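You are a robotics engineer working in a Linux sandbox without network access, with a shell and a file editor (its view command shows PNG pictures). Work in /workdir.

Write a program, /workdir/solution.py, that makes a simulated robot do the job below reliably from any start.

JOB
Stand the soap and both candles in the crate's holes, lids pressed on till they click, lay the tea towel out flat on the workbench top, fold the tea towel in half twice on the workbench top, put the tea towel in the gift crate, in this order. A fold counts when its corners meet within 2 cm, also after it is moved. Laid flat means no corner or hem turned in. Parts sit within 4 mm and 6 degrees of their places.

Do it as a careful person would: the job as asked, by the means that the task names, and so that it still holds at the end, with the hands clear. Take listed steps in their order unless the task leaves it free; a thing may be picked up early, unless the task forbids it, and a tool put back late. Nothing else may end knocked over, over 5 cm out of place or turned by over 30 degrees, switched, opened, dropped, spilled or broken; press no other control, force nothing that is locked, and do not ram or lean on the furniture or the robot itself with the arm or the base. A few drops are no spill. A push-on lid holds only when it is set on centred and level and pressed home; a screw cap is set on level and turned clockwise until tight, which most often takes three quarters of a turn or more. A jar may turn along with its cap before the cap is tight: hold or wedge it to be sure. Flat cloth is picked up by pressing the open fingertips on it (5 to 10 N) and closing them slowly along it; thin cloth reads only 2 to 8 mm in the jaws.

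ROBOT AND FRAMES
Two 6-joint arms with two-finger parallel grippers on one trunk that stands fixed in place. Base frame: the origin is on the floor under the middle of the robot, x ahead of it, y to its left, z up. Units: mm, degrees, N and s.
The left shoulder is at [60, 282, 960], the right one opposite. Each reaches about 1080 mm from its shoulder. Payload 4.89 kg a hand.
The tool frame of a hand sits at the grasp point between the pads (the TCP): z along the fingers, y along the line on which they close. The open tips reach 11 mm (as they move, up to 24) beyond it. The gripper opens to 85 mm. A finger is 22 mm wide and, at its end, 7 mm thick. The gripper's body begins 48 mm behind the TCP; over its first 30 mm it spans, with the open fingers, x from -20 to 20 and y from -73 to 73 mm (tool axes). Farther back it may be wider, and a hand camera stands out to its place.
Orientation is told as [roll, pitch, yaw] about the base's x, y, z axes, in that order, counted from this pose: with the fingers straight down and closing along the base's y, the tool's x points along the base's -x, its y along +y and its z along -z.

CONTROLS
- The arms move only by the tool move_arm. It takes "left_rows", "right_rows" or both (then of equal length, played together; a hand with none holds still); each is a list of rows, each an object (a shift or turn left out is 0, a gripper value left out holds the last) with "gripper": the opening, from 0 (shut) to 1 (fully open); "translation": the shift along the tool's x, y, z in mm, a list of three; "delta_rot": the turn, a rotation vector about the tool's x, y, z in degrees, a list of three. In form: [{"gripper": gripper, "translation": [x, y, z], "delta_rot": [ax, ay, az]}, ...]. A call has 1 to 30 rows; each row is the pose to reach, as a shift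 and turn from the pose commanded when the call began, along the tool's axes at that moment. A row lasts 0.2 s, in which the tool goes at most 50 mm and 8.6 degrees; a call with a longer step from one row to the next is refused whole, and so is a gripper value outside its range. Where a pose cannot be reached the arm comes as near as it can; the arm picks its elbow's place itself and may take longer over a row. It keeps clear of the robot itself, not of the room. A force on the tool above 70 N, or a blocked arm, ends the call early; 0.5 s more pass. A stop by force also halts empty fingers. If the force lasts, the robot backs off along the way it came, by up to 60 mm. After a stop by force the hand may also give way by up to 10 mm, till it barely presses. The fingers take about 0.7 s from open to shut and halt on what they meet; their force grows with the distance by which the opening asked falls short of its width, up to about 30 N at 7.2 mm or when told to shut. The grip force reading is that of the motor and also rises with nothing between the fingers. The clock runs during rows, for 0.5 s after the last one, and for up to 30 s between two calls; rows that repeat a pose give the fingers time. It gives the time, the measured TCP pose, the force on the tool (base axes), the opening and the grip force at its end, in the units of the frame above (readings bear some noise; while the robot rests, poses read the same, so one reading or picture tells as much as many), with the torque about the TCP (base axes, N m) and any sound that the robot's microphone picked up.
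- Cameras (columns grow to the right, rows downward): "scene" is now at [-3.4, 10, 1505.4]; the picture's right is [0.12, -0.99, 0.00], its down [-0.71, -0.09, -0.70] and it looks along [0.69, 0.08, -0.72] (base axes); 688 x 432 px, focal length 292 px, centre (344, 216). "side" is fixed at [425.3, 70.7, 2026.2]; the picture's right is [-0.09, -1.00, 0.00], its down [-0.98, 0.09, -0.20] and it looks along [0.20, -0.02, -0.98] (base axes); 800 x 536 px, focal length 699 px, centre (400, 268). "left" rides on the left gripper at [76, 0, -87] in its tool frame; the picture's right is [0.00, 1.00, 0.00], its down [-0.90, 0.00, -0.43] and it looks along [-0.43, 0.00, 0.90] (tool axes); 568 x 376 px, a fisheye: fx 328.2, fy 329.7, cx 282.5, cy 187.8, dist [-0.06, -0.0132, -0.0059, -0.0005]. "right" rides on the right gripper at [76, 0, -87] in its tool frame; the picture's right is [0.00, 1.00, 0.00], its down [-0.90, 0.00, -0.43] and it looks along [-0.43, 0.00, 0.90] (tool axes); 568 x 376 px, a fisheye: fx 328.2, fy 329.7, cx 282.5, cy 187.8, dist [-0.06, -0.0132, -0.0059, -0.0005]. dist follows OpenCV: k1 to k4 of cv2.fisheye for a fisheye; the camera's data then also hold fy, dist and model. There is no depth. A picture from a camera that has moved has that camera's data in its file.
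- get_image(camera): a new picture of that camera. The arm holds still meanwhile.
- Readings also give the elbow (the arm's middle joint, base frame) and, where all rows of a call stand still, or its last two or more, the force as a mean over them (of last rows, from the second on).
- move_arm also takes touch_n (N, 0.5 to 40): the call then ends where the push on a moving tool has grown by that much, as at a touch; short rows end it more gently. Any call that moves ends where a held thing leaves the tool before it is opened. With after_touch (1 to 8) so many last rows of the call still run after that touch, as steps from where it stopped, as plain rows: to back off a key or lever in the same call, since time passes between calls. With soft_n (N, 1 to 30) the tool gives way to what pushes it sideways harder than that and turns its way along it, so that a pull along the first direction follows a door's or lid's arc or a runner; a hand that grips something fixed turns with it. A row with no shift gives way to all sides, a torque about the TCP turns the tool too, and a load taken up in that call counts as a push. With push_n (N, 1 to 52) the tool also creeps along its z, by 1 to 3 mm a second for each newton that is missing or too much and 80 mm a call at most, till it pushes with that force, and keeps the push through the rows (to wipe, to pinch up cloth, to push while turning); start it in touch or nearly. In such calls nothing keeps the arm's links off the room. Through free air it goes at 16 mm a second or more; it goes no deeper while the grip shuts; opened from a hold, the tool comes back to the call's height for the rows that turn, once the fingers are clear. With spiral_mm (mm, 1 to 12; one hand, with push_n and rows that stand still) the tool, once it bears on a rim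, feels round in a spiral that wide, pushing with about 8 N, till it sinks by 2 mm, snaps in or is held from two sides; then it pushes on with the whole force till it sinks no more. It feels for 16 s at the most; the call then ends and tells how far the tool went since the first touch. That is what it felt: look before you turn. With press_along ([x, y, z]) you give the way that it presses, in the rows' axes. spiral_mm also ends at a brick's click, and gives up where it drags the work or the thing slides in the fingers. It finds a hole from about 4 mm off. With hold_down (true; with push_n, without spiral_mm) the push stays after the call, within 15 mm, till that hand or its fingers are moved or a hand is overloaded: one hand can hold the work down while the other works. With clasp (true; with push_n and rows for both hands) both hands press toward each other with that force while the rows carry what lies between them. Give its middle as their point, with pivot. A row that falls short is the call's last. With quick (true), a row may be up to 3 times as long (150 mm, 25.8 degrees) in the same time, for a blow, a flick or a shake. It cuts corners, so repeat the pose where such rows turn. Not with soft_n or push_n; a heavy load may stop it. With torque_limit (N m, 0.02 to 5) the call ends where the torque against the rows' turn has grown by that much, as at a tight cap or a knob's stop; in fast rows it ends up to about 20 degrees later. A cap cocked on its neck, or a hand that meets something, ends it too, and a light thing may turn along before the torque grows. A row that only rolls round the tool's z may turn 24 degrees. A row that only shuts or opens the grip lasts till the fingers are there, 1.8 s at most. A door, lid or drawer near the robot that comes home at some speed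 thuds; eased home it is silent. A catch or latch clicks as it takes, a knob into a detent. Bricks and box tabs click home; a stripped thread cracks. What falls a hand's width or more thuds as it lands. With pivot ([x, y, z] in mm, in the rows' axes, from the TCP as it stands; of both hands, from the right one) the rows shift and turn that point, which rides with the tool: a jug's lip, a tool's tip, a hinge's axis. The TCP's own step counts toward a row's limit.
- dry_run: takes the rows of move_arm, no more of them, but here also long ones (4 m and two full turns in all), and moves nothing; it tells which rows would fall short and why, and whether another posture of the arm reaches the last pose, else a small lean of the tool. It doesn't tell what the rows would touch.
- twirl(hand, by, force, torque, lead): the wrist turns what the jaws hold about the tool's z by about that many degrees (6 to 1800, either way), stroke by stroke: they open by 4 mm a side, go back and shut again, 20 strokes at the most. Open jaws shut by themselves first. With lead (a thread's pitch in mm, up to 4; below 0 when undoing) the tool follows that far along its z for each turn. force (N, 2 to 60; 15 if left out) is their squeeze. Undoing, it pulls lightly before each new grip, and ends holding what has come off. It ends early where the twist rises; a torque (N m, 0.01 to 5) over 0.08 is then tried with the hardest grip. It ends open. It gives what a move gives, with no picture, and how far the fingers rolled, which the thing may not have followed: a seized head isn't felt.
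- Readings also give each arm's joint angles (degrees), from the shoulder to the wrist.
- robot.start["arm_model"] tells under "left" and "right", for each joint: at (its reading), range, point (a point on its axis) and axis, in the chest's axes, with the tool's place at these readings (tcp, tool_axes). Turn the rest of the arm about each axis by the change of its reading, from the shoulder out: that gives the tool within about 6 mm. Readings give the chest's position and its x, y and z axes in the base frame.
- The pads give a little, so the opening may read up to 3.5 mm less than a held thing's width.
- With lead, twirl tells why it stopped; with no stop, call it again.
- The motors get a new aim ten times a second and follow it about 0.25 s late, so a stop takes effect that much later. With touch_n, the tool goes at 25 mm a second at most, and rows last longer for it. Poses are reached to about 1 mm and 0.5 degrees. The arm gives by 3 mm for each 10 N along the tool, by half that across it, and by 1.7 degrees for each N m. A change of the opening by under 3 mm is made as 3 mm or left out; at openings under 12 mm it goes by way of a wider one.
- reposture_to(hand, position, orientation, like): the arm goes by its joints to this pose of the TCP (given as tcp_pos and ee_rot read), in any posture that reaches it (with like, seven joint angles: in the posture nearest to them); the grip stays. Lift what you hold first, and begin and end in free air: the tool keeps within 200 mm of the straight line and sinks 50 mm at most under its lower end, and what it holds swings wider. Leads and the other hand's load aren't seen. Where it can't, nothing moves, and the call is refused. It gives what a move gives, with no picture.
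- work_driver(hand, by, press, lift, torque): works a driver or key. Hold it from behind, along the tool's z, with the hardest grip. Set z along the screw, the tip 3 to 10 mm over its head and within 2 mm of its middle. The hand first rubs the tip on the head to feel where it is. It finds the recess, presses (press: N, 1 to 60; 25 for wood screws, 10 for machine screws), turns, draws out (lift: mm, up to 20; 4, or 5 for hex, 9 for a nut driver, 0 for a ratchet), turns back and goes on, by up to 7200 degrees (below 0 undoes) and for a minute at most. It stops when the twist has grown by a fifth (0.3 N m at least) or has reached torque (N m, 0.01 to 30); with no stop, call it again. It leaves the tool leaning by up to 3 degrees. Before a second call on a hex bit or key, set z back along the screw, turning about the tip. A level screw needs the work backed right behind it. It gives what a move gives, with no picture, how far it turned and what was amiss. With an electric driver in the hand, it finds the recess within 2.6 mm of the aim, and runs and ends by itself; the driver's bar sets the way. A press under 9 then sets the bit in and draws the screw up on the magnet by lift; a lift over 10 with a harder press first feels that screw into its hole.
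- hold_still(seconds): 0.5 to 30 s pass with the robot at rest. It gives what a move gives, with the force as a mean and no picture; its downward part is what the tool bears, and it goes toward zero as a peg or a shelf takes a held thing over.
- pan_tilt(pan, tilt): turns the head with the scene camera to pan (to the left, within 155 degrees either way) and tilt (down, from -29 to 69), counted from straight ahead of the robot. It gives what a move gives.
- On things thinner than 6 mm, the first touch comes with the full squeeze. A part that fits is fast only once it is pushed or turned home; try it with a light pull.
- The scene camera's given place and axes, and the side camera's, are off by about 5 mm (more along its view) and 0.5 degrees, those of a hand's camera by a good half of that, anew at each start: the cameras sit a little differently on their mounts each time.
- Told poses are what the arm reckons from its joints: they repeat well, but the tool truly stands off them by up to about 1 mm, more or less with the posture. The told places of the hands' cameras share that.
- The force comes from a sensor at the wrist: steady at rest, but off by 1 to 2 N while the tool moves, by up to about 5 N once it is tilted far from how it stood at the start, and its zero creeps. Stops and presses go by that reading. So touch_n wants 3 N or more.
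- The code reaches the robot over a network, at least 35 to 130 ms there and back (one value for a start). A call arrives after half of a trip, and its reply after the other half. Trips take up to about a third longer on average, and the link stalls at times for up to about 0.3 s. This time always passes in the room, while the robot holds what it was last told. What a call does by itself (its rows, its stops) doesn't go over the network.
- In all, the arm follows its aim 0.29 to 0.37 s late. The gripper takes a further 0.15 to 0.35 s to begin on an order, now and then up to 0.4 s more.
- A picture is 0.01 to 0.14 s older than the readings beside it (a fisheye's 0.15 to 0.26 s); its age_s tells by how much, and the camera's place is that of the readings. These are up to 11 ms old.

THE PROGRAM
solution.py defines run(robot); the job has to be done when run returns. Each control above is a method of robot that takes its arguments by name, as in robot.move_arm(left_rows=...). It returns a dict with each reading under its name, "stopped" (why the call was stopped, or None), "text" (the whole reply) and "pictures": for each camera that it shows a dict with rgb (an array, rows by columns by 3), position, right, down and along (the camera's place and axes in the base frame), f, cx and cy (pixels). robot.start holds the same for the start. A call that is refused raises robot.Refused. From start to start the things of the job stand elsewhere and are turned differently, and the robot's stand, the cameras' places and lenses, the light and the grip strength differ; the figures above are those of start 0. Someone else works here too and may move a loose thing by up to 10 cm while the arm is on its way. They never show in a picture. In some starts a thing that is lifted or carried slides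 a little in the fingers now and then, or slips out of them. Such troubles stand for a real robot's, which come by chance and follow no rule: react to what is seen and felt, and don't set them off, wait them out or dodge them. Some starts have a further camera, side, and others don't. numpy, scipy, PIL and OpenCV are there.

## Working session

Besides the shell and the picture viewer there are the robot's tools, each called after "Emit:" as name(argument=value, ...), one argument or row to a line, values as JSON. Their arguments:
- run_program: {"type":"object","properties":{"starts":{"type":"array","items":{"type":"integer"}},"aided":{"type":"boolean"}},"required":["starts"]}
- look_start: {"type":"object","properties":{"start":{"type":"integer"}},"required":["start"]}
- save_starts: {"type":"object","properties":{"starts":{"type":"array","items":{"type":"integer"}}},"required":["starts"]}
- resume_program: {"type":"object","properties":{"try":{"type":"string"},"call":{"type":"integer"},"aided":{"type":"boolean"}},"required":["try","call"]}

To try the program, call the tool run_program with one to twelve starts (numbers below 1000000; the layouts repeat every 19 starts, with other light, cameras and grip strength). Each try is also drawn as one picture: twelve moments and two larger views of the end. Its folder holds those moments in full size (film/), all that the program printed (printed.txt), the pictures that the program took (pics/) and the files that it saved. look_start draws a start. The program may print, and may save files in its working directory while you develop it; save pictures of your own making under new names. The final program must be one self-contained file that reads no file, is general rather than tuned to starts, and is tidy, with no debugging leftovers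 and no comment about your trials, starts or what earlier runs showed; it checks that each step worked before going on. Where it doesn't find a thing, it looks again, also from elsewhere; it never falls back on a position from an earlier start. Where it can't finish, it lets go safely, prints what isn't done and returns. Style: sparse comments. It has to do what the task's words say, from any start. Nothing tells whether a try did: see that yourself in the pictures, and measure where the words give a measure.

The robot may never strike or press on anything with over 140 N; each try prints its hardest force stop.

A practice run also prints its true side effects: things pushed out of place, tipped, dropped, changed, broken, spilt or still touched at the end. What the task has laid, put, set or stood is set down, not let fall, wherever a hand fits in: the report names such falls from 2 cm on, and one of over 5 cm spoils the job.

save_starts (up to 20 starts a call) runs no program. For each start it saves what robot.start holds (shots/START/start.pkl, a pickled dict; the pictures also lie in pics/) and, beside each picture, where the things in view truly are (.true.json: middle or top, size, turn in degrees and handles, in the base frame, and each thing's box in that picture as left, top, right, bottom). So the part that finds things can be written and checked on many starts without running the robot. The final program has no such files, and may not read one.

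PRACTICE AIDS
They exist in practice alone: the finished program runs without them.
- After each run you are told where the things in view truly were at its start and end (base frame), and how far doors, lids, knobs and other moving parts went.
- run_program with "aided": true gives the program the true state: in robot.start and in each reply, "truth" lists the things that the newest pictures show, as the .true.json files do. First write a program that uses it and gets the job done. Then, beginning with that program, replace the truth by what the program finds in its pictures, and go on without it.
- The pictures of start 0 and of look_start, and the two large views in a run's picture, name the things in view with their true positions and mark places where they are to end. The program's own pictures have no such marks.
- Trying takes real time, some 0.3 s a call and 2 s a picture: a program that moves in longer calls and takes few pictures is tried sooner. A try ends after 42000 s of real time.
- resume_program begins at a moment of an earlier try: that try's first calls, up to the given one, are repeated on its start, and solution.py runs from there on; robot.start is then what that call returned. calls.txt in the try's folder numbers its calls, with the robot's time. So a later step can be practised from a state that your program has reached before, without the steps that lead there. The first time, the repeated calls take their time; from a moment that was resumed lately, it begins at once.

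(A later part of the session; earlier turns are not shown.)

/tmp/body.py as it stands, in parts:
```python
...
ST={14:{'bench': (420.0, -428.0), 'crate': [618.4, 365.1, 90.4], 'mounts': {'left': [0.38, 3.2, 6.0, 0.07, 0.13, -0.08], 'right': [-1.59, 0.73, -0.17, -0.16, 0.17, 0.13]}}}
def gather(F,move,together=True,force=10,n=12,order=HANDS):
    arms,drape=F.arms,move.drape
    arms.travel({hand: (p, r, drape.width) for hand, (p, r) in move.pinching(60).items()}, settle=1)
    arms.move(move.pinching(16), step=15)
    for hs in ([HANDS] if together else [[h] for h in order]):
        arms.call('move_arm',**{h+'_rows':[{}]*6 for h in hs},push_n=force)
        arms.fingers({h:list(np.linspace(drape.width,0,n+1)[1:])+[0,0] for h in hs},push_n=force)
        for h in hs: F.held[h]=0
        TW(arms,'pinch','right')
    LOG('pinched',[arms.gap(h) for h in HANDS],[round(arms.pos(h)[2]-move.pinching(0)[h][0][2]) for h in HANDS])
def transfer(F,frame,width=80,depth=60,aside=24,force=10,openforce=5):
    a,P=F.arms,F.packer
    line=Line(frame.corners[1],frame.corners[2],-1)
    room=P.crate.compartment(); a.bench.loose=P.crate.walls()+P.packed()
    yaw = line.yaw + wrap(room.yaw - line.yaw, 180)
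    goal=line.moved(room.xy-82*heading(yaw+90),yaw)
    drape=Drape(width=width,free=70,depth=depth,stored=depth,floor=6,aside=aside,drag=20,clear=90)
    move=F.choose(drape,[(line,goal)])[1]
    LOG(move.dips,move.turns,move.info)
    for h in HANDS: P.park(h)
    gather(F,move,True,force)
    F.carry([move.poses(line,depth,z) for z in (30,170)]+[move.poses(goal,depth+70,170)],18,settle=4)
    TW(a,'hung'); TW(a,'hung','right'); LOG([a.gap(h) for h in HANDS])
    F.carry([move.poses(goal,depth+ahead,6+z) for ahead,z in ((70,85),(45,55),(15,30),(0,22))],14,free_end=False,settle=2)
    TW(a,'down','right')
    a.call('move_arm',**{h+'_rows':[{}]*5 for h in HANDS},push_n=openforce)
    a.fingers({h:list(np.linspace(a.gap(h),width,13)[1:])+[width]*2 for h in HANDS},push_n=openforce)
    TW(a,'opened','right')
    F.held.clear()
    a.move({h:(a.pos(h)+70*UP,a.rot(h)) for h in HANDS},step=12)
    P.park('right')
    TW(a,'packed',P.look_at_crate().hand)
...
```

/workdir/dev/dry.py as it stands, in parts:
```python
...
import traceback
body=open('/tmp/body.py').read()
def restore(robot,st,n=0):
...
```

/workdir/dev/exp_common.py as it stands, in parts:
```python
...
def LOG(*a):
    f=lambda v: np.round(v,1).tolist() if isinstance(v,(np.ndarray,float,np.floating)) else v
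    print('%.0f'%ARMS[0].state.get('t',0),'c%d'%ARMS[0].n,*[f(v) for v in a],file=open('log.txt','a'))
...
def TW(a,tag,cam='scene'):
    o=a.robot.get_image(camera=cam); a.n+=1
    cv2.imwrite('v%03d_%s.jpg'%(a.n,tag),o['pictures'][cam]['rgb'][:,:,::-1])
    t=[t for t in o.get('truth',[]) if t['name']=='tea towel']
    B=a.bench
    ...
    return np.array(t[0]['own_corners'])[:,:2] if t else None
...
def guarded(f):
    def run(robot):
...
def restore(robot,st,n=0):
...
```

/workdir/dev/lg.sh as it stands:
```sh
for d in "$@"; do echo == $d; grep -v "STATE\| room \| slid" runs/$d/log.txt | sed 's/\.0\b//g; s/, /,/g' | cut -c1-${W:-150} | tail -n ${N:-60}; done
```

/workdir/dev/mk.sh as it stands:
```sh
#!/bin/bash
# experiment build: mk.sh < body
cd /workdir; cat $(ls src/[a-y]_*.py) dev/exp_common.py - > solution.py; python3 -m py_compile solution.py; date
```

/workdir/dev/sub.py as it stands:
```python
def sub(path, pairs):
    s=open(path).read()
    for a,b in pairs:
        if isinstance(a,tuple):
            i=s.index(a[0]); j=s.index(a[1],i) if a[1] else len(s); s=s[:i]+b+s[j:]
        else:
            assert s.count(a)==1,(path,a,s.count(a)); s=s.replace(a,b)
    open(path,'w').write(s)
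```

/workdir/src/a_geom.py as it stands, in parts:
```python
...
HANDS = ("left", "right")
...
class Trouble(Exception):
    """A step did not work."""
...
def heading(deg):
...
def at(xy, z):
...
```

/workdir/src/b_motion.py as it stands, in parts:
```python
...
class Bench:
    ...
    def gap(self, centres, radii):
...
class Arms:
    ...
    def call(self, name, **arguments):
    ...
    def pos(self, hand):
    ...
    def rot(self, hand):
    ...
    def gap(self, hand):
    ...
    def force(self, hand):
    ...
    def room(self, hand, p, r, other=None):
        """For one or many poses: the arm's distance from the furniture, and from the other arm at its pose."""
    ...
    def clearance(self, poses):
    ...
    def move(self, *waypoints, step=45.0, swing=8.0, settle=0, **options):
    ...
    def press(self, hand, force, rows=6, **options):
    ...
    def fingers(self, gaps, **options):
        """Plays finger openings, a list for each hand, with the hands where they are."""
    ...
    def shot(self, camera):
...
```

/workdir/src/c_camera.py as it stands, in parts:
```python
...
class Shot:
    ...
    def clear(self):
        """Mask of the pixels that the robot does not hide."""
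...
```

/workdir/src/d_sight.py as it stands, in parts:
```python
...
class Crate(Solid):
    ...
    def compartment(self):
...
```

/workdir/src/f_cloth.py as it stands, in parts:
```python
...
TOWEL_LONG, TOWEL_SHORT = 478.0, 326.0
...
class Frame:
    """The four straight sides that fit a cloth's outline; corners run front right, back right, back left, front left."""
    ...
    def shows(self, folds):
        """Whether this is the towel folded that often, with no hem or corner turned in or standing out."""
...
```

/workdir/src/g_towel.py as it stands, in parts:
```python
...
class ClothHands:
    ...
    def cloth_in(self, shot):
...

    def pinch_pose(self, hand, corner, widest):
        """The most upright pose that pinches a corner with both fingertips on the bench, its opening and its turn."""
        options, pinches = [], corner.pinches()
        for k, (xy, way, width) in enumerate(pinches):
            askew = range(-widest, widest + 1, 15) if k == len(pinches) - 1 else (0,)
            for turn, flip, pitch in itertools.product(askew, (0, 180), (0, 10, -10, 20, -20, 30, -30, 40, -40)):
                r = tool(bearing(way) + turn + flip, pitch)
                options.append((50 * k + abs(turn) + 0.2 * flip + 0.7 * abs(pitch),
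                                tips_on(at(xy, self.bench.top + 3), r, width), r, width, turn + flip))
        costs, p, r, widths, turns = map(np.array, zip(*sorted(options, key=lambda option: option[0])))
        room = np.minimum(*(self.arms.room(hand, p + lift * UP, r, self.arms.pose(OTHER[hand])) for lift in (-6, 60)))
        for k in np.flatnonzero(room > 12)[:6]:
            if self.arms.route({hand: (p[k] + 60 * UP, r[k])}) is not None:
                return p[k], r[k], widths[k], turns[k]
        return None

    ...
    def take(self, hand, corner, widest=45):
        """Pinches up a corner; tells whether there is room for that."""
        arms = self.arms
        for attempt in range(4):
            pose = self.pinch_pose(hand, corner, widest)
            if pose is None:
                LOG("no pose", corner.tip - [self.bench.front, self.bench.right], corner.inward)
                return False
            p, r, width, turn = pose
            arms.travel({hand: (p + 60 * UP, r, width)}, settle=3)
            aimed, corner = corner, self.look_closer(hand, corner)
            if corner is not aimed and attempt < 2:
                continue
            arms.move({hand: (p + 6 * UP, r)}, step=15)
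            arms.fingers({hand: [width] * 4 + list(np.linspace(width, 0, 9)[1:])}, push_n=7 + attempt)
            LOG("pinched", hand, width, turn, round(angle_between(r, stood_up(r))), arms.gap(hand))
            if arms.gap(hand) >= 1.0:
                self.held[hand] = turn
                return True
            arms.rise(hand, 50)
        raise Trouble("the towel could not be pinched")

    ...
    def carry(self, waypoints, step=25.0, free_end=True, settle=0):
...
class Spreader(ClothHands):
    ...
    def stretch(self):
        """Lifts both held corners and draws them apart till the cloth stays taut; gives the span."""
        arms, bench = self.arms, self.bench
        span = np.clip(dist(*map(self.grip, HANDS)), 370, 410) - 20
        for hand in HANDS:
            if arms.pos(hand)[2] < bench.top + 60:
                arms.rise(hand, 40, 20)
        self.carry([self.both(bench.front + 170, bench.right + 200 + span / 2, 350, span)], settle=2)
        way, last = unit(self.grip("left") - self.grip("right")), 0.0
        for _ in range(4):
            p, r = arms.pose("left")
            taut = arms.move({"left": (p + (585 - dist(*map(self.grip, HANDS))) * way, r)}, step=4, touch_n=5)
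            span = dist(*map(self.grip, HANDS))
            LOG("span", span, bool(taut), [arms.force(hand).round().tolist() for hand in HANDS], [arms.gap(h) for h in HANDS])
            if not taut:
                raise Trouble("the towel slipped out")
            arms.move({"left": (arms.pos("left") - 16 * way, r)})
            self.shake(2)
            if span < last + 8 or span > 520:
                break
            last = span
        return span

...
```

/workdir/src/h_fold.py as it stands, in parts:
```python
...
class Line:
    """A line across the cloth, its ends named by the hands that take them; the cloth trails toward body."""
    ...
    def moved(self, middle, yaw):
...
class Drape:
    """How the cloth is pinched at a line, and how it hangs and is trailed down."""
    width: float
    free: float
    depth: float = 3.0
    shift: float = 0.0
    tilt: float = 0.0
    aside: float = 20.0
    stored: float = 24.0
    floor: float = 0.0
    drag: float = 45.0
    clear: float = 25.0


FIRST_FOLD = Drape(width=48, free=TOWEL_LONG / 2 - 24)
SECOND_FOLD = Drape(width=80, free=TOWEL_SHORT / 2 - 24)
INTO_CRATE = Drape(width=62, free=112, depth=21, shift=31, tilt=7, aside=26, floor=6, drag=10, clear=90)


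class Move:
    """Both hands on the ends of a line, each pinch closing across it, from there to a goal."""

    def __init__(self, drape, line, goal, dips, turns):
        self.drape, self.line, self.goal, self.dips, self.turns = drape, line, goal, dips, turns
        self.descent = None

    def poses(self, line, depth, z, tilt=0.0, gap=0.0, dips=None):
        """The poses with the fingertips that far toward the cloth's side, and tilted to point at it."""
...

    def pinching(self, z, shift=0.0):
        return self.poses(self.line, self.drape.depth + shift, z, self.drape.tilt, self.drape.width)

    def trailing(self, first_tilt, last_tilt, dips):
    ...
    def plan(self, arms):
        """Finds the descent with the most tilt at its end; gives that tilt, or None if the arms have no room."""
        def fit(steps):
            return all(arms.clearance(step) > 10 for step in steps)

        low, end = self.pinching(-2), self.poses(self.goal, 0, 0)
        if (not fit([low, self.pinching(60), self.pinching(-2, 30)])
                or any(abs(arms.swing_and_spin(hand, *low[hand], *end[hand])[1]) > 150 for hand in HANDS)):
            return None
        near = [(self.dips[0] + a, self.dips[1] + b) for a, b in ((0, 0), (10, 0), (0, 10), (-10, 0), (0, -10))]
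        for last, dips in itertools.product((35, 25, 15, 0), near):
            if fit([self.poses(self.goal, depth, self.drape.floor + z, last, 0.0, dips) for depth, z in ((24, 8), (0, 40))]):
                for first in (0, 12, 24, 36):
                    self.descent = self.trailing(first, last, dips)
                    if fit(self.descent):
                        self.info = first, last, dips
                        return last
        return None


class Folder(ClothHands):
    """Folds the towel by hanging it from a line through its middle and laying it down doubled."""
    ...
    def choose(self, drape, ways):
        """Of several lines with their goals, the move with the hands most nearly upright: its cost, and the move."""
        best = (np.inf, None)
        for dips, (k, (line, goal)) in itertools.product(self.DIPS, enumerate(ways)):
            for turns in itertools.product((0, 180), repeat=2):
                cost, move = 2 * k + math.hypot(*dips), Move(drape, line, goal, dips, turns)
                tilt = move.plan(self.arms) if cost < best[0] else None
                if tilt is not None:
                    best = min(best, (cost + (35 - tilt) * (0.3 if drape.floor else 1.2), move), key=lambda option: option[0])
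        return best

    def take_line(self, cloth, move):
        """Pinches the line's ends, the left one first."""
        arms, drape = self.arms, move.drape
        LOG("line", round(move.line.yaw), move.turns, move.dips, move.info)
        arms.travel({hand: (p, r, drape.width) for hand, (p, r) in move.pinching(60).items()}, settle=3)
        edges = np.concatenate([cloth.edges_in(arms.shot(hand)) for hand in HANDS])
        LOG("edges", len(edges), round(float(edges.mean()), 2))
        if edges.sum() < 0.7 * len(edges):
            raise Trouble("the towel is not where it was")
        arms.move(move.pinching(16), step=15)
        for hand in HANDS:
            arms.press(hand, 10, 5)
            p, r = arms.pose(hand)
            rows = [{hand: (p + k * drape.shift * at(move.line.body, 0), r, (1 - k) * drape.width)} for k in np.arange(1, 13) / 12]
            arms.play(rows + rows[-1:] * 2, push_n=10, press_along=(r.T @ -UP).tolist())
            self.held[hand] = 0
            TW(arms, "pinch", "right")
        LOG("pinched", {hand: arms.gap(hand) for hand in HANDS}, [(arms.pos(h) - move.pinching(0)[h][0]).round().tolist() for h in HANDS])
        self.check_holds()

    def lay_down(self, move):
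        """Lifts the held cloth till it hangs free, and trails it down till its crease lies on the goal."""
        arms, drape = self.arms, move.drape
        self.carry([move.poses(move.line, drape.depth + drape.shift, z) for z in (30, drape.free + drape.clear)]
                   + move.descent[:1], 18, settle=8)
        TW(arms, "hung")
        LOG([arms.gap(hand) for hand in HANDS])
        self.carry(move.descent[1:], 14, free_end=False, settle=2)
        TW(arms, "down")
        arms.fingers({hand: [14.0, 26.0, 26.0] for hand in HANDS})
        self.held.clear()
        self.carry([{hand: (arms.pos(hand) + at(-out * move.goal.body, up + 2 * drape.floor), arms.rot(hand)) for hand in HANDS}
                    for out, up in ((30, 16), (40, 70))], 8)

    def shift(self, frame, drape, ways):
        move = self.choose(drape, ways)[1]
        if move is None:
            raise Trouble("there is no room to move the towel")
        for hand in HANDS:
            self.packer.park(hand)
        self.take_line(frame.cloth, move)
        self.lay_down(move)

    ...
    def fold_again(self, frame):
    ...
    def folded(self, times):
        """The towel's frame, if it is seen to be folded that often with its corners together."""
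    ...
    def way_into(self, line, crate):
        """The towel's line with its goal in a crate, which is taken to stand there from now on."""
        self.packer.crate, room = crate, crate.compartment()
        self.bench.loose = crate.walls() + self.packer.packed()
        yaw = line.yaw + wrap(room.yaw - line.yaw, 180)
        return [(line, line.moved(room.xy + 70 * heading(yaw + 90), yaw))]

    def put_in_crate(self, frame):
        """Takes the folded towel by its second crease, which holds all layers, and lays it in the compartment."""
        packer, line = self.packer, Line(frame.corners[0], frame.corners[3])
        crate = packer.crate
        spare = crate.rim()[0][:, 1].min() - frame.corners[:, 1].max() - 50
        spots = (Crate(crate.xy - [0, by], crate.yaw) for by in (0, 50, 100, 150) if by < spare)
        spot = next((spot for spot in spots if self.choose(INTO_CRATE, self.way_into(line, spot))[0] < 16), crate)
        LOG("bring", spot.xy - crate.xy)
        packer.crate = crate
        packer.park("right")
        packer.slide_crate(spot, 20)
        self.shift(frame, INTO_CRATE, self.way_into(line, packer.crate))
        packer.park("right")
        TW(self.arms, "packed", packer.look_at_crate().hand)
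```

View /workdir/viz/m.png

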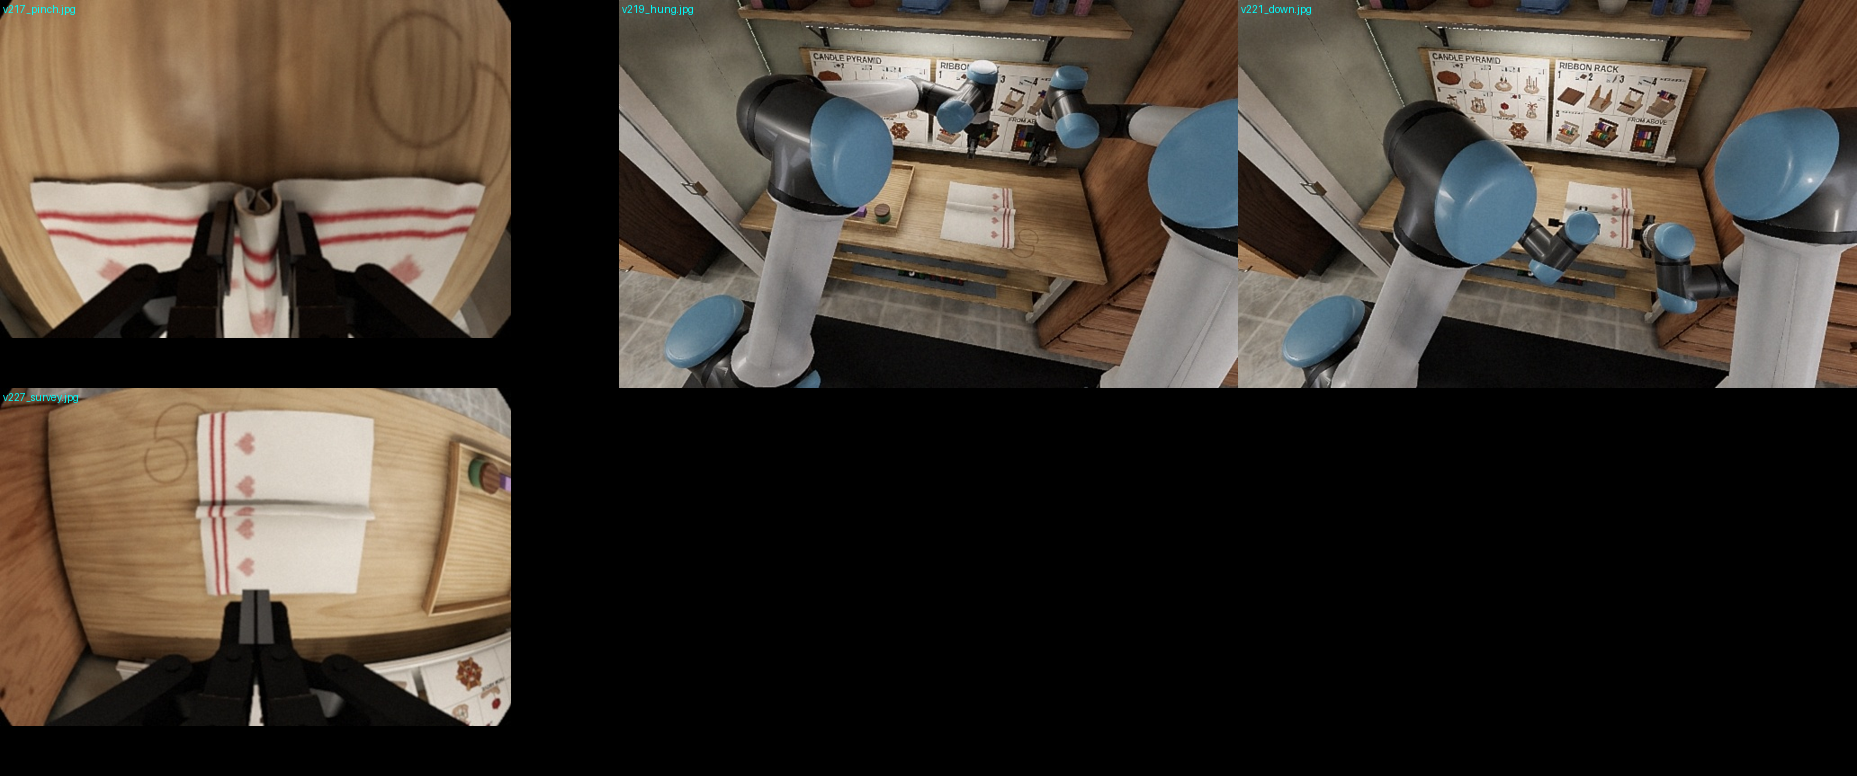

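```bash
cd /workdir; python3 - <<'EOF'
s=open('/tmp/body.py').read()
s=s.replace("""        for h in hs: F.held[h]=0
""","""        for h in hs: F.held[h]=0
        G(arms,'shut'); LOG(arms.state['text'][-260:].replace('\\n',' '))
        arms.fingers({h:[0,0,0] for h in hs}); G(arms,'again')
""").replace("def gather(","""def G(a,tag): LOG(tag,[(a.gap(h),a.state[h+'_grip_force'],a.force(h).round().tolist()) for h in HANDS],a.state['stopped'])
def gather(""").replace("LOG([a.gap(h) for h in HANDS])","G(a,'hung')")
open('/tmp/body.py','w').write(s)
EOF
bash dev/mk.sh < /tmp/body.py; tail -n 22 runs/034_start14/calls.txt | tr '\n' ';'
```

```text
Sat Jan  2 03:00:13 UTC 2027
206 463.5 s move_arm;207 467.3 s move_arm;208 467.3 s get_image;209 467.6 s get_image;210 467.7 s get_image;211 468.9 s move_arm;212 471.1 s move_arm;213 475.2 s move_arm;214 476.8 s move_arm;215 478.7 s move_arm;216 484.0 s move_arm;217 484.1 s get_image;218 490.2 s move_arm;219 490.3 s get_image;220 495.7 s move_arm;221 495.8 s get_image;222 497.7 s move_arm;223 501.0 s move_arm;224 504.3 s move_arm;225 508.6 s move_arm;226 508.7 s get_image;227 509.0 s get_image;
```

Emit:
resume_program(
  try="032_start14",
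  call=209,
  aided=true,
)

```text
start 14: the program ran to its end; ended at 510 s after 19 calls; force stops 0; side effects: none; picture: runs/035_start14/film.png
truly, at the start (base frame, mm): green potted candle middle [626.0, 171.0, 770.0], turned 86.0 degrees; green potted candle middle [638.0, 354.0, 770.0], turned 86.0 degrees; purple soap bar middle [659.0, 261.0, 770.0], turned 94.0 degrees; wooden candle lid middle [724.0, 186.0, 756.0], turned 86.0 degrees; wooden candle lid middle [734.0, 326.0, 756.0], turned 86.0 degrees; tea towel middle [684.0, -299.0, 765.0], its own corners [[678.0, -331.0, 741.0], [769.0, -223.0, 741.0], [653.0, -237.0, 763.0], [548.0, -383.0, 741.0]], 18% lying open; workbench top top [648.0, 160.0, 740.0], turned -90.0 degrees; gift crate top [679.0, 259.0, 746.0], turned 86.0 degrees; ribbon rack leaflet middle [851.0, -60.0, 991.0], turned -90.0 degrees; gift crate middle [644.0, 262.0, 756.0], turned 86.0 degrees; candle pyramid leaflet middle [851.0, 380.0, 991.0], turned -90.0 degrees
truly, at the end (base frame, mm): green potted candle middle [509.0, 266.0, 770.0], turned 90.0 degrees; green potted candle middle [507.0, 461.0, 770.0], turned 105.0 degrees; purple soap bar middle [508.0, 362.0, 770.0], turned 90.0 degrees; wooden candle lid middle [509.0, 266.0, 797.0], turned 90.0 degrees; wooden candle lid middle [507.0, 461.0, 797.0], turned 89.0 degrees; tea towel middle [577.0, -104.0, 743.0], its own corners [[645.0, -217.0, 741.0], [654.0, -214.0, 742.0], [656.0, -218.0, 745.0], [655.0, -216.0, 748.0]], 25% lying open; workbench top top [648.0, 160.0, 740.0], turned -90.0 degrees; gift crate top [653.0, 364.0, 746.0], turned 90.0 degrees; ribbon rack leaflet middle [851.0, -60.0, 991.0], turned -90.0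 degrees; gift crate middle [618.0, 364.0, 756.0], turned 90.0 degrees
```

```bash
cd /workdir; W=280 bash dev/lg.sh 035_start14; cd dev; python3 mont.py ../viz/m.png 3 0.8 $(ls ../runs/035_start14/v*.jpg | tail -6)
```

```text
== 035_start14
468 c210 frame [14.7,253] [330.3,240.2,327.8,243.1] skew 2.4 stray 5.8 blunt 6.2
482 c216 shut [(44.4,2.1,[-2,0,9]),(60.5,0.1,[-0,-0,-0])] stopped in row 4 (right hand): the held thing left the tool; the commanded pose is now the measured one
482 c216 z of: [250,-90] chest position: [-0.3,-0.1,960.1] chest axes: [[1,0,0.0002],[0,1,0],[-0.0002,0,1]] head pan,tilt: [10,48.9] stopped in row 4 (right hand): the held thing left the tool; the commanded pose is now the measured one
485 c217 again [(5.3,17.4,[-3,1,12]),(4.4,24.9,[-3,-0,9])] None
485 c218 TW pinch [[59,256,7],[56,259,1],[311,256,1],[311,256,3]] 0.4 35
485 c218 pinched [5.3,4.4] [14,14]
491 c220 TW hung [[276,211,35],[287,214,29],[313,211,29],[316,212,33]] 0.1 189
491 c220 [4.8,4.4]
496 c222 TW down [[224,210,1],[233,214,2],[236,210,5],[235,212,8]] 0.2 37
509 c228 TW survey [[225,211,1],[234,214,2],[236,210,5],[235,212,8]] 0.2 18
509 c228 frame [72.3,203.3] [167.2,239.7,168.5,246.7] skew 4.8 stray 2.6 blunt 2.5
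509 c228 CRASH AttributeError("'NoneType' object has no attribute 'dips'") run:2073 main:2130 transfer:2105
```

View /workdir/viz/m.png

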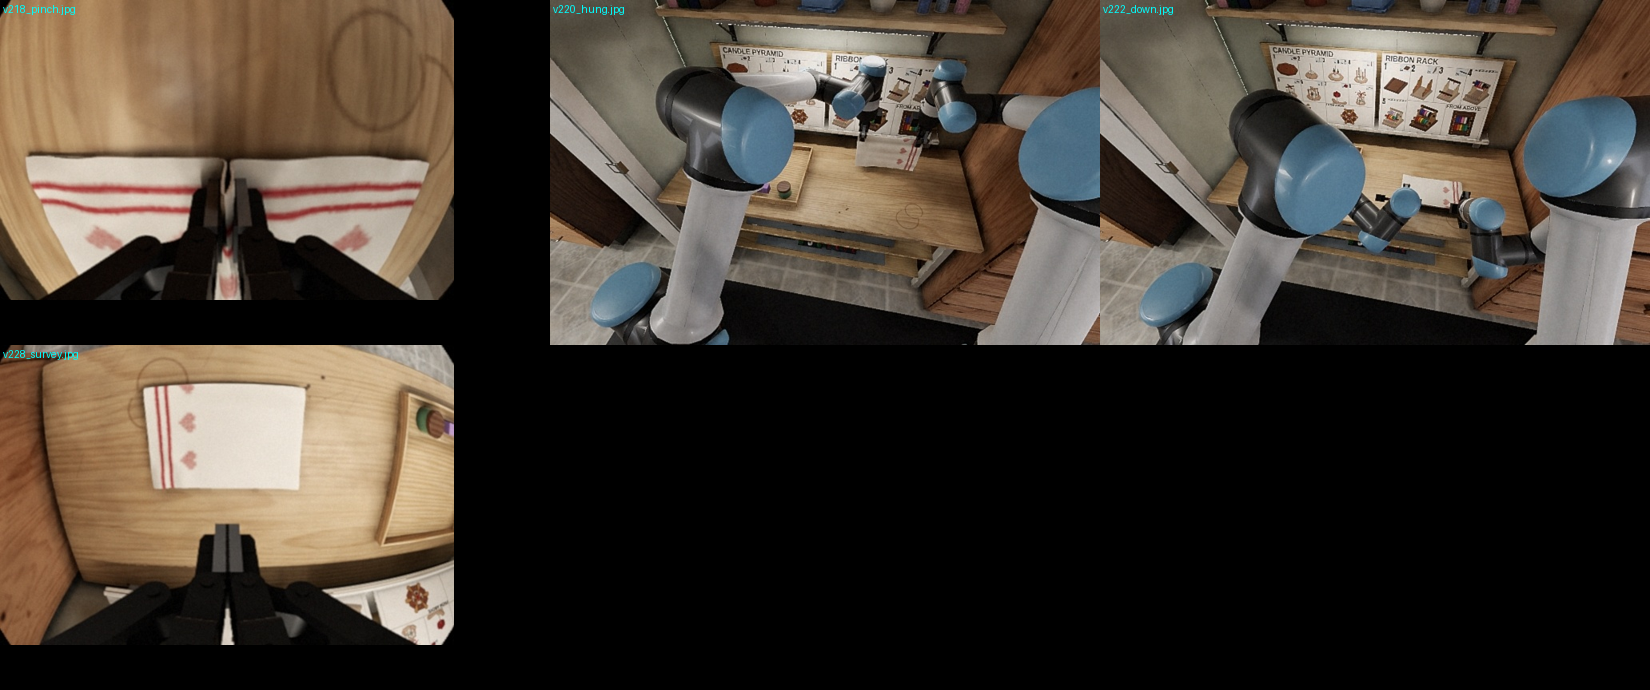

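```bash
cd /workdir; python3 - <<'EOF'
s=open('/tmp/body.py').read()
s=s.replace("""        arms.fingers({h:list(np.linspace(drape.width,0,n+1)[1:])+[0,0] for h in hs},push_n=force)
""","""        for _ in range(6):
            k=max(2,int(n*max(map(arms.gap,hs))/drape.width))
            st=arms.fingers({h:list(np.linspace(arms.gap(h),0,k+1)[1:])+[0,0] for h in hs},push_n=force)
            if not st: break
            G(arms,'cut')
""").replace("""        G(arms,'shut'); LOG(arms.state['text'][-260:].replace('\\n',' '))
        arms.fingers({h:[0,0,0] for h in hs}); G(arms,'again')
""","").replace("""    move=F.choose(drape,[(line,goal)])[1]
    LOG(move.dips,move.turns,move.info)
""","""    move=Move(drape,line,goal,(0,0),(0,0))
    LOG([round(a.clearance(q)) for q in (move.pinching(0),move.poses(goal,depth,6),move.poses(goal,depth+70,90))])
""").replace("a.state['stopped'])","str(a.state['stopped'])[:60])")
s=s.replace("""    a.fingers({h:list(np.linspace(a.gap(h),width,13)[1:])+[width]*2 for h in HANDS},push_n=openforce)
""","""    a.fingers({h:list(np.linspace(a.gap(h),width,13)[1:])+[width]*2 for h in HANDS},push_n=openforce); G(a,'opened')
""")
open('/tmp/body.py','w').write(s)
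EOF
bash dev/mk.sh < /tmp/body.py
```

```text
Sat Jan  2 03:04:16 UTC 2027
```

Emit:
resume_program(
  try="032_start14",
  call=209,
  aided=true,
)

```text
start 14: the program ran to its end; ended at 542 s after 29 calls; force stops 0; side effects: gift towel is still touched; picture: runs/036_start14/film.png
truly, at the start (base frame, mm): green potted candle middle [626.0, 171.0, 770.0], turned 86.0 degrees; green potted candle middle [638.0, 354.0, 770.0], turned 86.0 degrees; purple soap bar middle [659.0, 261.0, 770.0], turned 94.0 degrees; wooden candle lid middle [724.0, 186.0, 756.0], turned 86.0 degrees; wooden candle lid middle [734.0, 326.0, 756.0], turned 86.0 degrees; tea towel middle [684.0, -299.0, 765.0], its own corners [[678.0, -331.0, 741.0], [769.0, -223.0, 741.0], [653.0, -237.0, 763.0], [548.0, -383.0, 741.0]], 18% lying open; workbench top top [648.0, 160.0, 740.0], turned -90.0 degrees; gift crate top [679.0, 259.0, 746.0], turned 86.0 degrees; ribbon rack leaflet middle [851.0, -60.0, 991.0], turned -90.0 degrees; gift crate middle [644.0, 262.0, 756.0], turned 86.0 degrees; candle pyramid leaflet middle [851.0, 380.0, 991.0], turned -90.0 degrees
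truly, at the end (base frame, mm): green potted candle middle [509.0, 266.0, 770.0], turned 90.0 degrees; green potted candle middle [507.0, 461.0, 770.0], turned 105.0 degrees; purple soap bar middle [508.0, 362.0, 770.0], turned 90.0 degrees; wooden candle lid middle [509.0, 266.0, 797.0], turned 90.0 degrees; wooden candle lid middle [507.0, 461.0, 797.0], turned 89.0 degrees; tea towel middle [605.0, 359.0, 891.0], its own corners [[613.0, 250.0, 881.0], [627.0, 253.0, 883.0], [629.0, 247.0, 884.0], [621.0, 247.0, 900.0]], 8% lying open; workbench top top [648.0, 160.0, 740.0], turned -90.0 degrees; gift crate top [653.0, 364.0, 746.0], turned 90.0 degrees; gift crate middle [618.0, 364.0, 756.0], turned 90.0 degrees; yellow baby t-shirt middle [678.0, 650.0, 763.0], its own corners (two of the hem, then the upper outer ends) [[734.0, 601.0, 775.0], [582.0, 600.0, 742.0], [664.0, 746.0, 741.0], [753.0, 618.0, 767.0]], the middle of its top edge [745.0, 605.0, 742.0], 25% lying open; candle pyramid leaflet middle [851.0, 380.0, 991.0], turned -90.0 degrees; ribbon rack leaflet middle [851.0, -60.0, 991.0], turned -90.0 degrees
```

```bash
cd /workdir; W=200 bash dev/lg.sh 036_start14; cd dev; python3 mont.py ../viz/m.png 3 0.8 $(ls ../runs/036_start14/v*.jpg | tail -6)
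```

```text
== 036_start14
468 c210 frame [14.7,253] [330.3,240.2,327.8,243] skew 2.4 stray 5.8 blunt 6.2
491 c217 TW pinch [[58,256,7],[55,259,1],[311,258,1],[311,257,3]] 0.4 34
491 c217 pinched [8.1,5.5] [14,14]
497 c219 TW hung [[277,210,38],[287,214,30],[309,210,30],[312,212,34]] 0.1 191
497 c219 [4.4,4.8]
502 c221 TW down [[224,212,1],[236,216,1],[238,211,2],[237,212,5]] 0.2 35
516 c227 TW survey [[224,212,1],[237,216,1],[238,211,2],[238,213,5]] 0.3 15
516 c227 frame [74.5,206] [167.1,240.5,168.1,243.7] skew 1.7 stray 3 blunt 3
516 c227 [41,-1000,71]
532 c234 TW pinch [[202,211,1],[211,217,1],[214,212,3],[201,213,5]] 0.2 37
532 c234 pinched [12.9,8.7] [16,16]
542 c237 TW hung [[193,678,141],[207,681,143],[209,675,144],[201,675,160]] 0.1 204
542 c238 TW hung [[193,678,141],[207,681,143],[209,675,144],[201,675,160]] 0.1 204
542 c238 hung [(12,22.1,[1,-1,-0]),(8.5,17.8,[-1,0,-0])] None
```

View /workdir/viz/m.png

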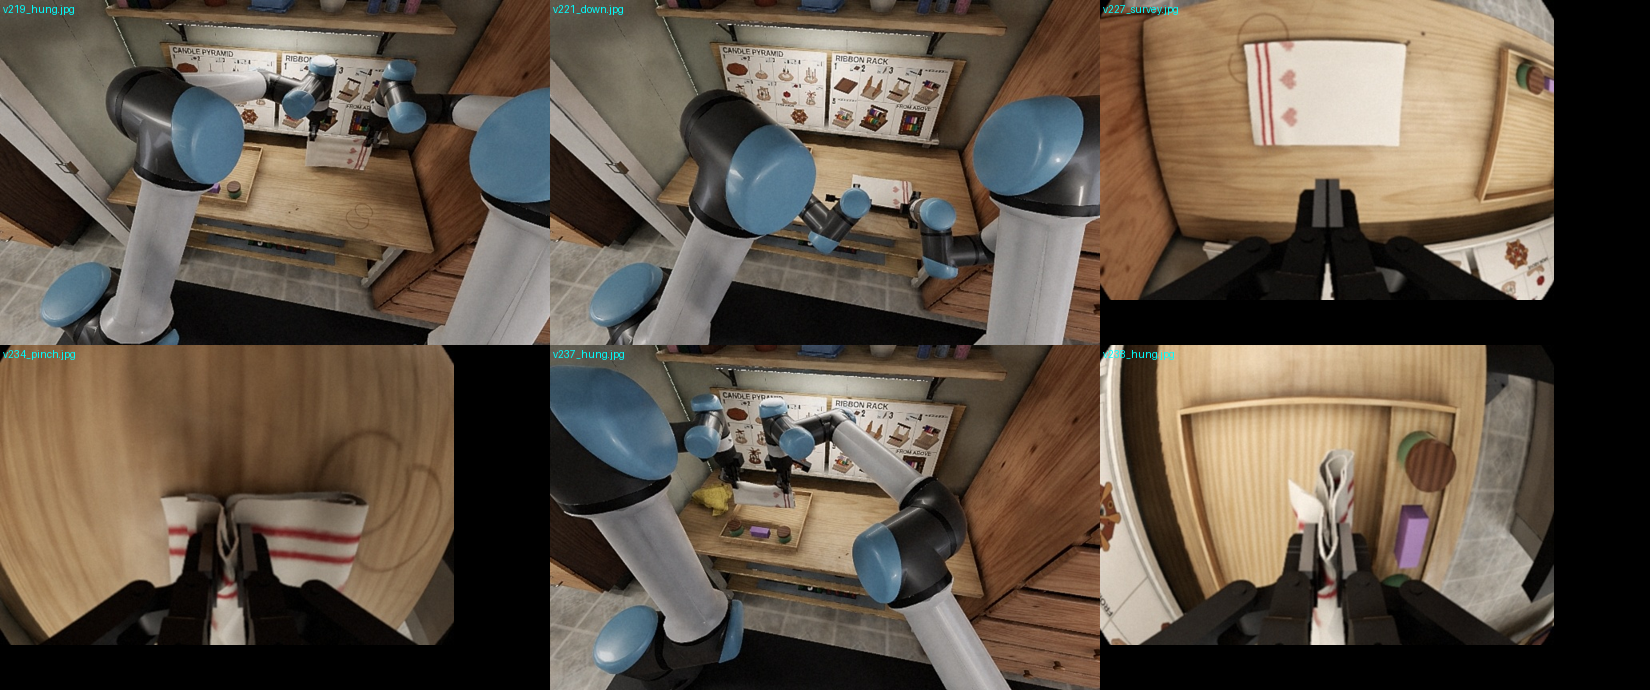

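```bash
cd /workdir; grep TROUBLE runs/036_start14/log.txt; cd dev; python3 - <<'EOF'
from sub import sub
sub('../src/g_towel.py',[
("    def pinch_pose(self, hand, corner, widest):","""    def stroke(self, gaps, force):
        \"\"\"Presses the fingertips on the cloth and slowly brings them to these openings; goes on where a call ends early.\"\"\"
        arms = self.arms
        for _ in range(6):
            arms.call("move_arm", **{hand + "_rows": [{}] * 5 for hand in gaps}, push_n=force)
            n = 2 + int(max(abs(gap - arms.gap(hand)) for hand, gap in gaps.items()) / 7)
            if not arms.fingers({hand: [*np.linspace(arms.gap(hand), gap, n)[1:], gap, gap] for hand, gap in gaps.items()},
                                push_n=force):
                return
            LOG("cut", [arms.gap(hand) for hand in gaps], arms.state["stopped"][:60])
        raise Trouble("the fingers did not get along the towel")

    def pinch_pose(self, hand, corner, widest):"""),
("            arms.fingers({hand: [width] * 4 + list(np.linspace(width, 0, 9)[1:])}, push_n=7 + attempt)\n","            self.stroke({hand: 0.0}, 7 + attempt)\n"),
])
sub('../src/h_fold.py',[
(("    depth: float = 3.0\n","class Move:"),'''    depth: float = 3.0
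    aside: float = 20.0
    stored: float = 24.0
    floor: float = 0.0
    drag: float = 45.0
    clear: float = 25.0
    tilts: tuple = (35, 25, 15, 0)


FIRST_FOLD = Drape(width=48, free=TOWEL_LONG / 2 - 24)
SECOND_FOLD = Drape(width=80, free=TOWEL_SHORT / 2 - 24)
INTO_CRATE = Drape(width=80, free=72, depth=60, aside=24, stored=60, floor=6, drag=5, clear=95, tilts=(0,))


'''),
("""    def pinching(self, z, shift=0.0):
        return self.poses(self.line, self.drape.depth + shift, z, self.drape.tilt, self.drape.width)
""","""    def pinching(self, z):
        return self.poses(self.line, self.drape.depth, z, 0.0, self.drape.width)
"""),
("self.pinching(60), self.pinching(-2, 30)])","self.pinching(60)])"),
("itertools.product((35, 25, 15, 0), near)","itertools.product(d.tilts, near)"),
("        low, end = self.pinching(-2), self.poses(self.goal, 0, 0)\n","        d, low, end = self.drape, self.pinching(-2), self.poses(self.goal, 0, 0)\n"),
("self.poses(self.goal, depth, self.drape.floor + z, last, 0.0, dips) for depth, z in ((24, 8), (0, 40))","self.poses(self.goal, d.stored - out, d.floor + z, last, 0.0, dips) for out, z in ((0, -6 if d.floor else 8), (0 if d.floor else 24, 40))"),
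("cost + (35 - tilt) * (0.3 if drape.floor else 1.2)","cost + 1.2 * (drape.tilts[0] - tilt)"),
(("        for hand in HANDS:\n            arms.press(hand, 10, 5)","        LOG(\"pinched\""),"""        self.stroke(dict.fromkeys(HANDS, 0.0), 10)
        self.held = dict.fromkeys(HANDS, 0)
        TW(arms, "pinch", "right")
"""),
('"""Pinches the line\'s ends, the left one first."""','"""Pinches both ends of the line at once, so that the layers do not shift."""'),
("drape.depth + drape.shift, z)","drape.depth, z)"),
(("        arms.fingers({hand: [14.0, 26.0, 26.0]","    def shift("),'''        if drape.floor:
            self.stroke(dict.fromkeys(HANDS, drape.width), 5)
            TW(arms, "opened", "right")
        else:
            arms.fingers({hand: [14.0, 26.0, 26.0] for hand in HANDS})
        self.held.clear()
        self.carry([{hand: (arms.pos(hand) + at(-out * move.goal.body, up), arms.rot(hand)) for hand in HANDS}
                    for out, up in (((0, 80),) if drape.floor else ((30, 16), (40, 70)))], 8)

'''),
("line.moved(room.xy + 70 * heading(yaw + 90), yaw)","line.moved(room.xy - 82 * heading(yaw + 90), yaw)"),
("Takes the folded towel by its second crease, which holds all layers, and lays it in the compartment.","Takes the folded towel along its open side, so that its corners are held, and lays it in the compartment."),
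("Line(frame.corners[0], frame.corners[3])","Line(frame.corners[1], frame.corners[2], -1)"),
])
EOF
cd ..; cat > /tmp/body.py <<'EOF'
ST={14:{'bench': (420.0, -428.0), 'crate': [618.4, 365.1, 90.4], 'mounts': {'left': [0.38, 3.2, 6.0, 0.07, 0.13, -0.08], 'right': [-1.59, 0.73, -0.17, -0.16, 0.17, 0.13]}}}
def main(robot):
    a,P=restore(robot,ST[14],209)
    P.filled={k:[True]*len(v) for k,v in P.filled.items()}
    F=Folder(a,P)
    frame=Frame(F.cloth_in(a.shot('right'))); frame.shows(1)
    F.fold_again(frame)
    F.put_in_crate(F.folded(2))
run=guarded(main)
EOF
sed -i 's/\\| room \\| slid/\\| slid/' dev/lg.sh; bash dev/mk.sh < /tmp/body.py; sed -n 1,200p src/e_parts.py
```

```text
542 c238 TROUBLE there is no room to carry the towel
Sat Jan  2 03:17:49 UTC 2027
# ---------------------------------------------------------------- the soap, the candles and their lids

def finger_spheres(p, r, gap):
    return np.array([[*(p + r @ [x, side * (gap / 2 + radius), tip_reach(gap) - back]), radius]
                     for side in (-1, 1) for x in (-7, 0, 7) for back, radius in ((4, 4), (14, 6), (30, 9))])


class Grasp:
    """A way to hold a part, from where it stands to its seat."""

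    def __init__(self, part, start, end, width):
        self.start, self.end, self.width = start, end, width
        self.inset = 5.0 if part.kind == "lid" else 9.0
        self.opening = min(FULL_GAP, width + 20)

    def pose(self, xy, top, r):
        return at(xy, top - self.inset) - (tip_reach(self.width) - self.inset) * r[:, 2], r


class Packer:
    """Finds the crate, and stands the parts in it."""

    HAND = "left"

    def __init__(self, arms):
        self.arms = arms
        self.crate, self.parts, self.turning_spot = None, [], None
        self.filled = {"soap": [False], "candle": [False, False], "lid": [False, False]}
        self.clicked = [False, False]

    def park(self, hand):
        bench = self.arms.bench
        y = min(bench.right + 900, 600) if hand == "left" else min(bench.right + 190, -260)
        self.arms.travel({hand: ([bench.front - 70, y, bench.top + 320], tool())})

    def find_room(self):
        arms = self.arms
        for pan, tilt in ((None, None), (8, 48), (-10, 55), (25, 55), (8, 38)):
            if pan is not None:
                arms.call("pan_tilt", pan=pan, tilt=tilt)
            shot = arms.shot("scene")
            arms.bench = find_bench(shot)
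            self.crate = arms.bench and find_crate(shot, arms.bench)
            if self.crate:
                break
        else:
            raise Trouble("the workbench and the crate were not found")
        self.calibrate()
        bench = arms.bench
        for ahead, aside in ((90, 130), (60, 190), (130, 100)):
            shot = arms.look("right", [bench.front + ahead, bench.right + aside, bench.top], 330)
            exact = shot and find_bench(shot, bench)
            if exact:
                arms.bench = exact
                break
        self.turning_spot = np.array([bench.front + 180, self.crate.xy[1]])
        self.park("right")

    def calibrate(self):
        arms = self.arms
        for turn in (0, 25, -25):
            self.park("left")
            shots = [arms.look("right", at(self.crate.xy, Crate.INSERT), 340, 60 + turn / 2)]
            self.park("right")
            for yaw in (-100, 100, 0):
                shots.append(arms.look("left", at(self.crate.xy, Crate.INSERT), 320, yaw + turn, 15))
            shots = [shot for shot in shots if shot]
            self.crate = find_crate(shots[-1], arms.bench) or self.crate
            found = calibrate(shots, self.crate)
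            if found:
                arms.mounts, self.crate = found
                return
        raise Trouble("the cameras could not be made to agree on the crate")

    def see_crate(self, shot):
        crate = copy.copy(self.crate)
        if crate.snap(shot) < 150:
            crate = find_crate(shot, self.arms.bench, self.crate.yaw + np.arange(-40, 41, 2))
            if crate is None or crate.snap(shot) < 110:
                return False
        self.crate = crate
        return True

    def seated(self, kind, k):
        """The part as it stands in its place."""
        seat = self.crate.slot() if kind == "soap" else self.crate.holes()[k]
        return Part(kind, seat.xy, seat.yaw, Part.SEATS[kind])

    def packed(self):
        return [self.seated(kind, k) for kind, seats in self.filled.items() for k, full in enumerate(seats) if full]

    def check_seats(self, shot):
        """Notes which seats are filled; gives those that the picture tells of."""
        told = set()
        for kind, k in (("soap", 0), ("lid", 0), ("lid", 1), ("candle", 0), ("candle", 1)):
            covered = kind == "candle" and self.filled[kind][k] and (self.seated("lid", k).showing(shot) or 0) > 0.3
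            share = 1.0 if covered or kind == "candle" and self.filled["lid"][k] else self.seated(kind, k).showing(shot)
            if share is not None:
                self.filled[kind][k] = share > (0.4 if self.filled[kind][k] else 0.93)
                told.add((kind, k))
        self.clicked = [clicked and on for clicked, on in zip(self.clicked, self.filled["lid"])]
        return told

    def survey(self):
        """Looks at the crate, from several sides if need be, till every part is accounted for."""
        arms, self.parts, told = self.arms, [], set()
        for yaw, away in ((0, 320), (-80, 330), (80, 330), (0, 420), (-130, 400), (130, 400)):
            shot = arms.look(self.HAND, at(self.crate.xy, Crate.INSERT), away, yaw)
            if shot is None or not self.see_crate(shot):
                continue
            told |= self.check_seats(shot)
            for part in self.packed():
                shot.hide(part.hull(Crate.INSERT))
            self.parts += [new for new in find_parts(shot, arms.bench, self.crate)
                           if all(old.kind != new.kind or dist(old.xy, new.xy) > 15 for old in self.parts)]
            arms.bench.loose = self.crate.walls() + self.packed() + self.parts
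            missing = [seats.count(False) - sum(part.kind == kind for part in self.parts)
                       for kind, seats in self.filled.items()]
            LOG("survey", missing, len(told))
            if not any(missing) and (self.parts or len(told) == 5):
                return
            if min(missing) < 0:
                self.parts = []

    def next_move(self):
        for kind, seats in self.filled.items():
            moves = [(part, k) for part in self.parts if part.kind == kind for k, full in enumerate(seats)
                     if not full and (kind != "lid" or self.filled["candle"][k])]
            if moves:
                return min(moves, key=lambda move: dist(move[0].xy, self.seated(kind, move[1]).xy))
        return None

    def undone(self):
        return ([f"a {kind} is not in its place" for kind, seats in self.filled.items() if not all(seats)]
                or ["a lid has not clicked"] * (not all(self.clicked)))

    def pack(self):
        pressed = [0, 0]
        for _ in range(22):
            self.survey()
            move = self.next_move()
            slack = [k for k in (0, 1) if self.filled["lid"][k] and not self.clicked[k] and pressed[k] < 3]
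            if move is None and not slack:
                break
            try:
                if move:
                    self.transfer(*move)
                    continue
                k = slack[0]
                pressed[k] += 1
                if pressed[k] > 1:
                    self.transfer(self.seated("lid", k), k)
                else:
                    self.press_lid(k)
            except Trouble:
                self.let_go()

    def let_go(self):
        arms, hand = self.arms, self.HAND
        if 15 < arms.gap(hand) < 75 and arms.state[hand + "_grip_force"] > 12:
            arms.lower(hand, arms.pos(hand)[2] - BENCH_TOP - 24, 5)
            arms.fingers({hand: [arms.gap(hand) + 14] * 2})
        arms.rise(hand, max(10.0, BENCH_TOP + 125 - arms.pos(hand)[2]))

    def room_for(self, p, r, gap, without):
        """Clearance of the arm, and of the fingers, with the hand low over the crate."""
        arm = min(self.arms.clearance({self.HAND: (p + lift * UP, r)}) for lift in (0, 25, 55))
        balls = finger_spheres(p, r, gap)
        return arm, min((solid.gap(balls[:, :3]) - balls[:, 3]).min()
                        for solid in self.arms.bench.loose if solid not in without)

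    def choose_grasp(self, part, seat):
        if part.kind == "soap":
            turns = [wrap(seat.yaw - part.yaw, 180) + half for half in (0, 180)]
            options = [(part.yaw + quarter, turn, 70.0 if quarter % 180 else 25.0)
                       for quarter in (0, 90, 180, 270) for turn in turns]
        else:
            options = [(yaw, turn, 2 * part.radius) for yaw in range(-165, 181, 15)
                       for turn in (0, -30, 30, -60, 60, -90, 90)]
        without = [solid for solid in self.arms.bench.loose if min(dist(solid.xy, p.xy) for p in (part, seat)) < 5
                   and isinstance(solid, Part)]
        best = (np.inf, None)
        for pitch in (0, 10, 20, 30):
            for yaw, turn, width in options:
                cost = pitch + 0.05 * abs(wrap(yaw)) + 0.1 * abs(turn) + 12 * (width == 70)
                if cost >= best[0]:
                    continue
                grasp = Grasp(part, tool(yaw, pitch), tool(yaw + turn, pitch), width)
                arm, fingers = np.min([
                    self.room_for(*grasp.pose(part.xy, part.top, grasp.start), grasp.opening, without),
                    self.room_for(*grasp.pose(seat.xy, seat.top, grasp.end), width + 12, without)], axis=0)
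                cost += 3 * max(0, 12 - arm) + 4 * max(0, 6 - fingers)
                if arm > 3 and fingers > 1.5 and cost < best[0]:
                    best = (cost, grasp)
        if best[1] is None:
            raise Trouble(f"there is no room to take the {part.kind}")
        return best[1]

    def pick(self, part, grasp):
        arms, hand = self.arms, self.HAND
```

Emit:
resume_program(
  try="032_start14",
  call=209,
  aided=true,
)

```text
start 14: the program ran to its end; ended at 577 s after 45 calls; force stops 0; side effects: none; picture: runs/037_start14/film.png
truly, at the start (base frame, mm): green potted candle middle [626.0, 171.0, 770.0], turned 86.0 degrees; green potted candle middle [638.0, 354.0, 770.0], turned 86.0 degrees; purple soap bar middle [659.0, 261.0, 770.0], turned 94.0 degrees; wooden candle lid middle [724.0, 186.0, 756.0], turned 86.0 degrees; wooden candle lid middle [734.0, 326.0, 756.0], turned 86.0 degrees; tea towel middle [684.0, -299.0, 765.0], its own corners [[678.0, -331.0, 741.0], [769.0, -223.0, 741.0], [653.0, -237.0, 763.0], [548.0, -383.0, 741.0]], 18% lying open; workbench top top [648.0, 160.0, 740.0], turned -90.0 degrees; gift crate top [679.0, 259.0, 746.0], turned 86.0 degrees; ribbon rack leaflet middle [851.0, -60.0, 991.0], turned -90.0 degrees; gift crate middle [644.0, 262.0, 756.0], turned 86.0 degrees; candle pyramid leaflet middle [851.0, 380.0, 991.0], turned -90.0 degrees
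truly, at the end (base frame, mm): green potted candle middle [509.0, 266.0, 770.0], turned 90.0 degrees; green potted candle middle [507.0, 461.0, 770.0], turned 105.0 degrees; purple soap bar middle [508.0, 362.0, 770.0], turned 90.0 degrees; wooden candle lid middle [509.0, 266.0, 797.0], turned 90.0 degrees; wooden candle lid middle [507.0, 461.0, 797.0], turned 89.0 degrees; tea towel middle [647.0, 370.0, 755.0], its own corners [[655.0, 265.0, 747.0], [676.0, 267.0, 747.0], [679.0, 261.0, 747.0], [717.0, 258.0, 747.0]], 22% lying open; workbench top top [648.0, 160.0, 740.0], turned -90.0 degrees; gift crate top [653.0, 364.0, 746.0], turned 90.0 degrees; gift crate middle [618.0, 364.0, 756.0], turned 90.0 degrees; candle pyramid leaflet middle [851.0, 380.0, 991.0], turned -90.0 degrees; yellow baby t-shirt middle [678.0, 650.0, 763.0], its own corners (two of the hem, then the upper outer ends) [[734.0, 601.0, 775.0], [582.0, 600.0, 742.0], [664.0, 746.0, 741.0], [753.0, 618.0, 767.0]], the middle of its top edge [745.0, 605.0, 742.0], 25% lying open
```

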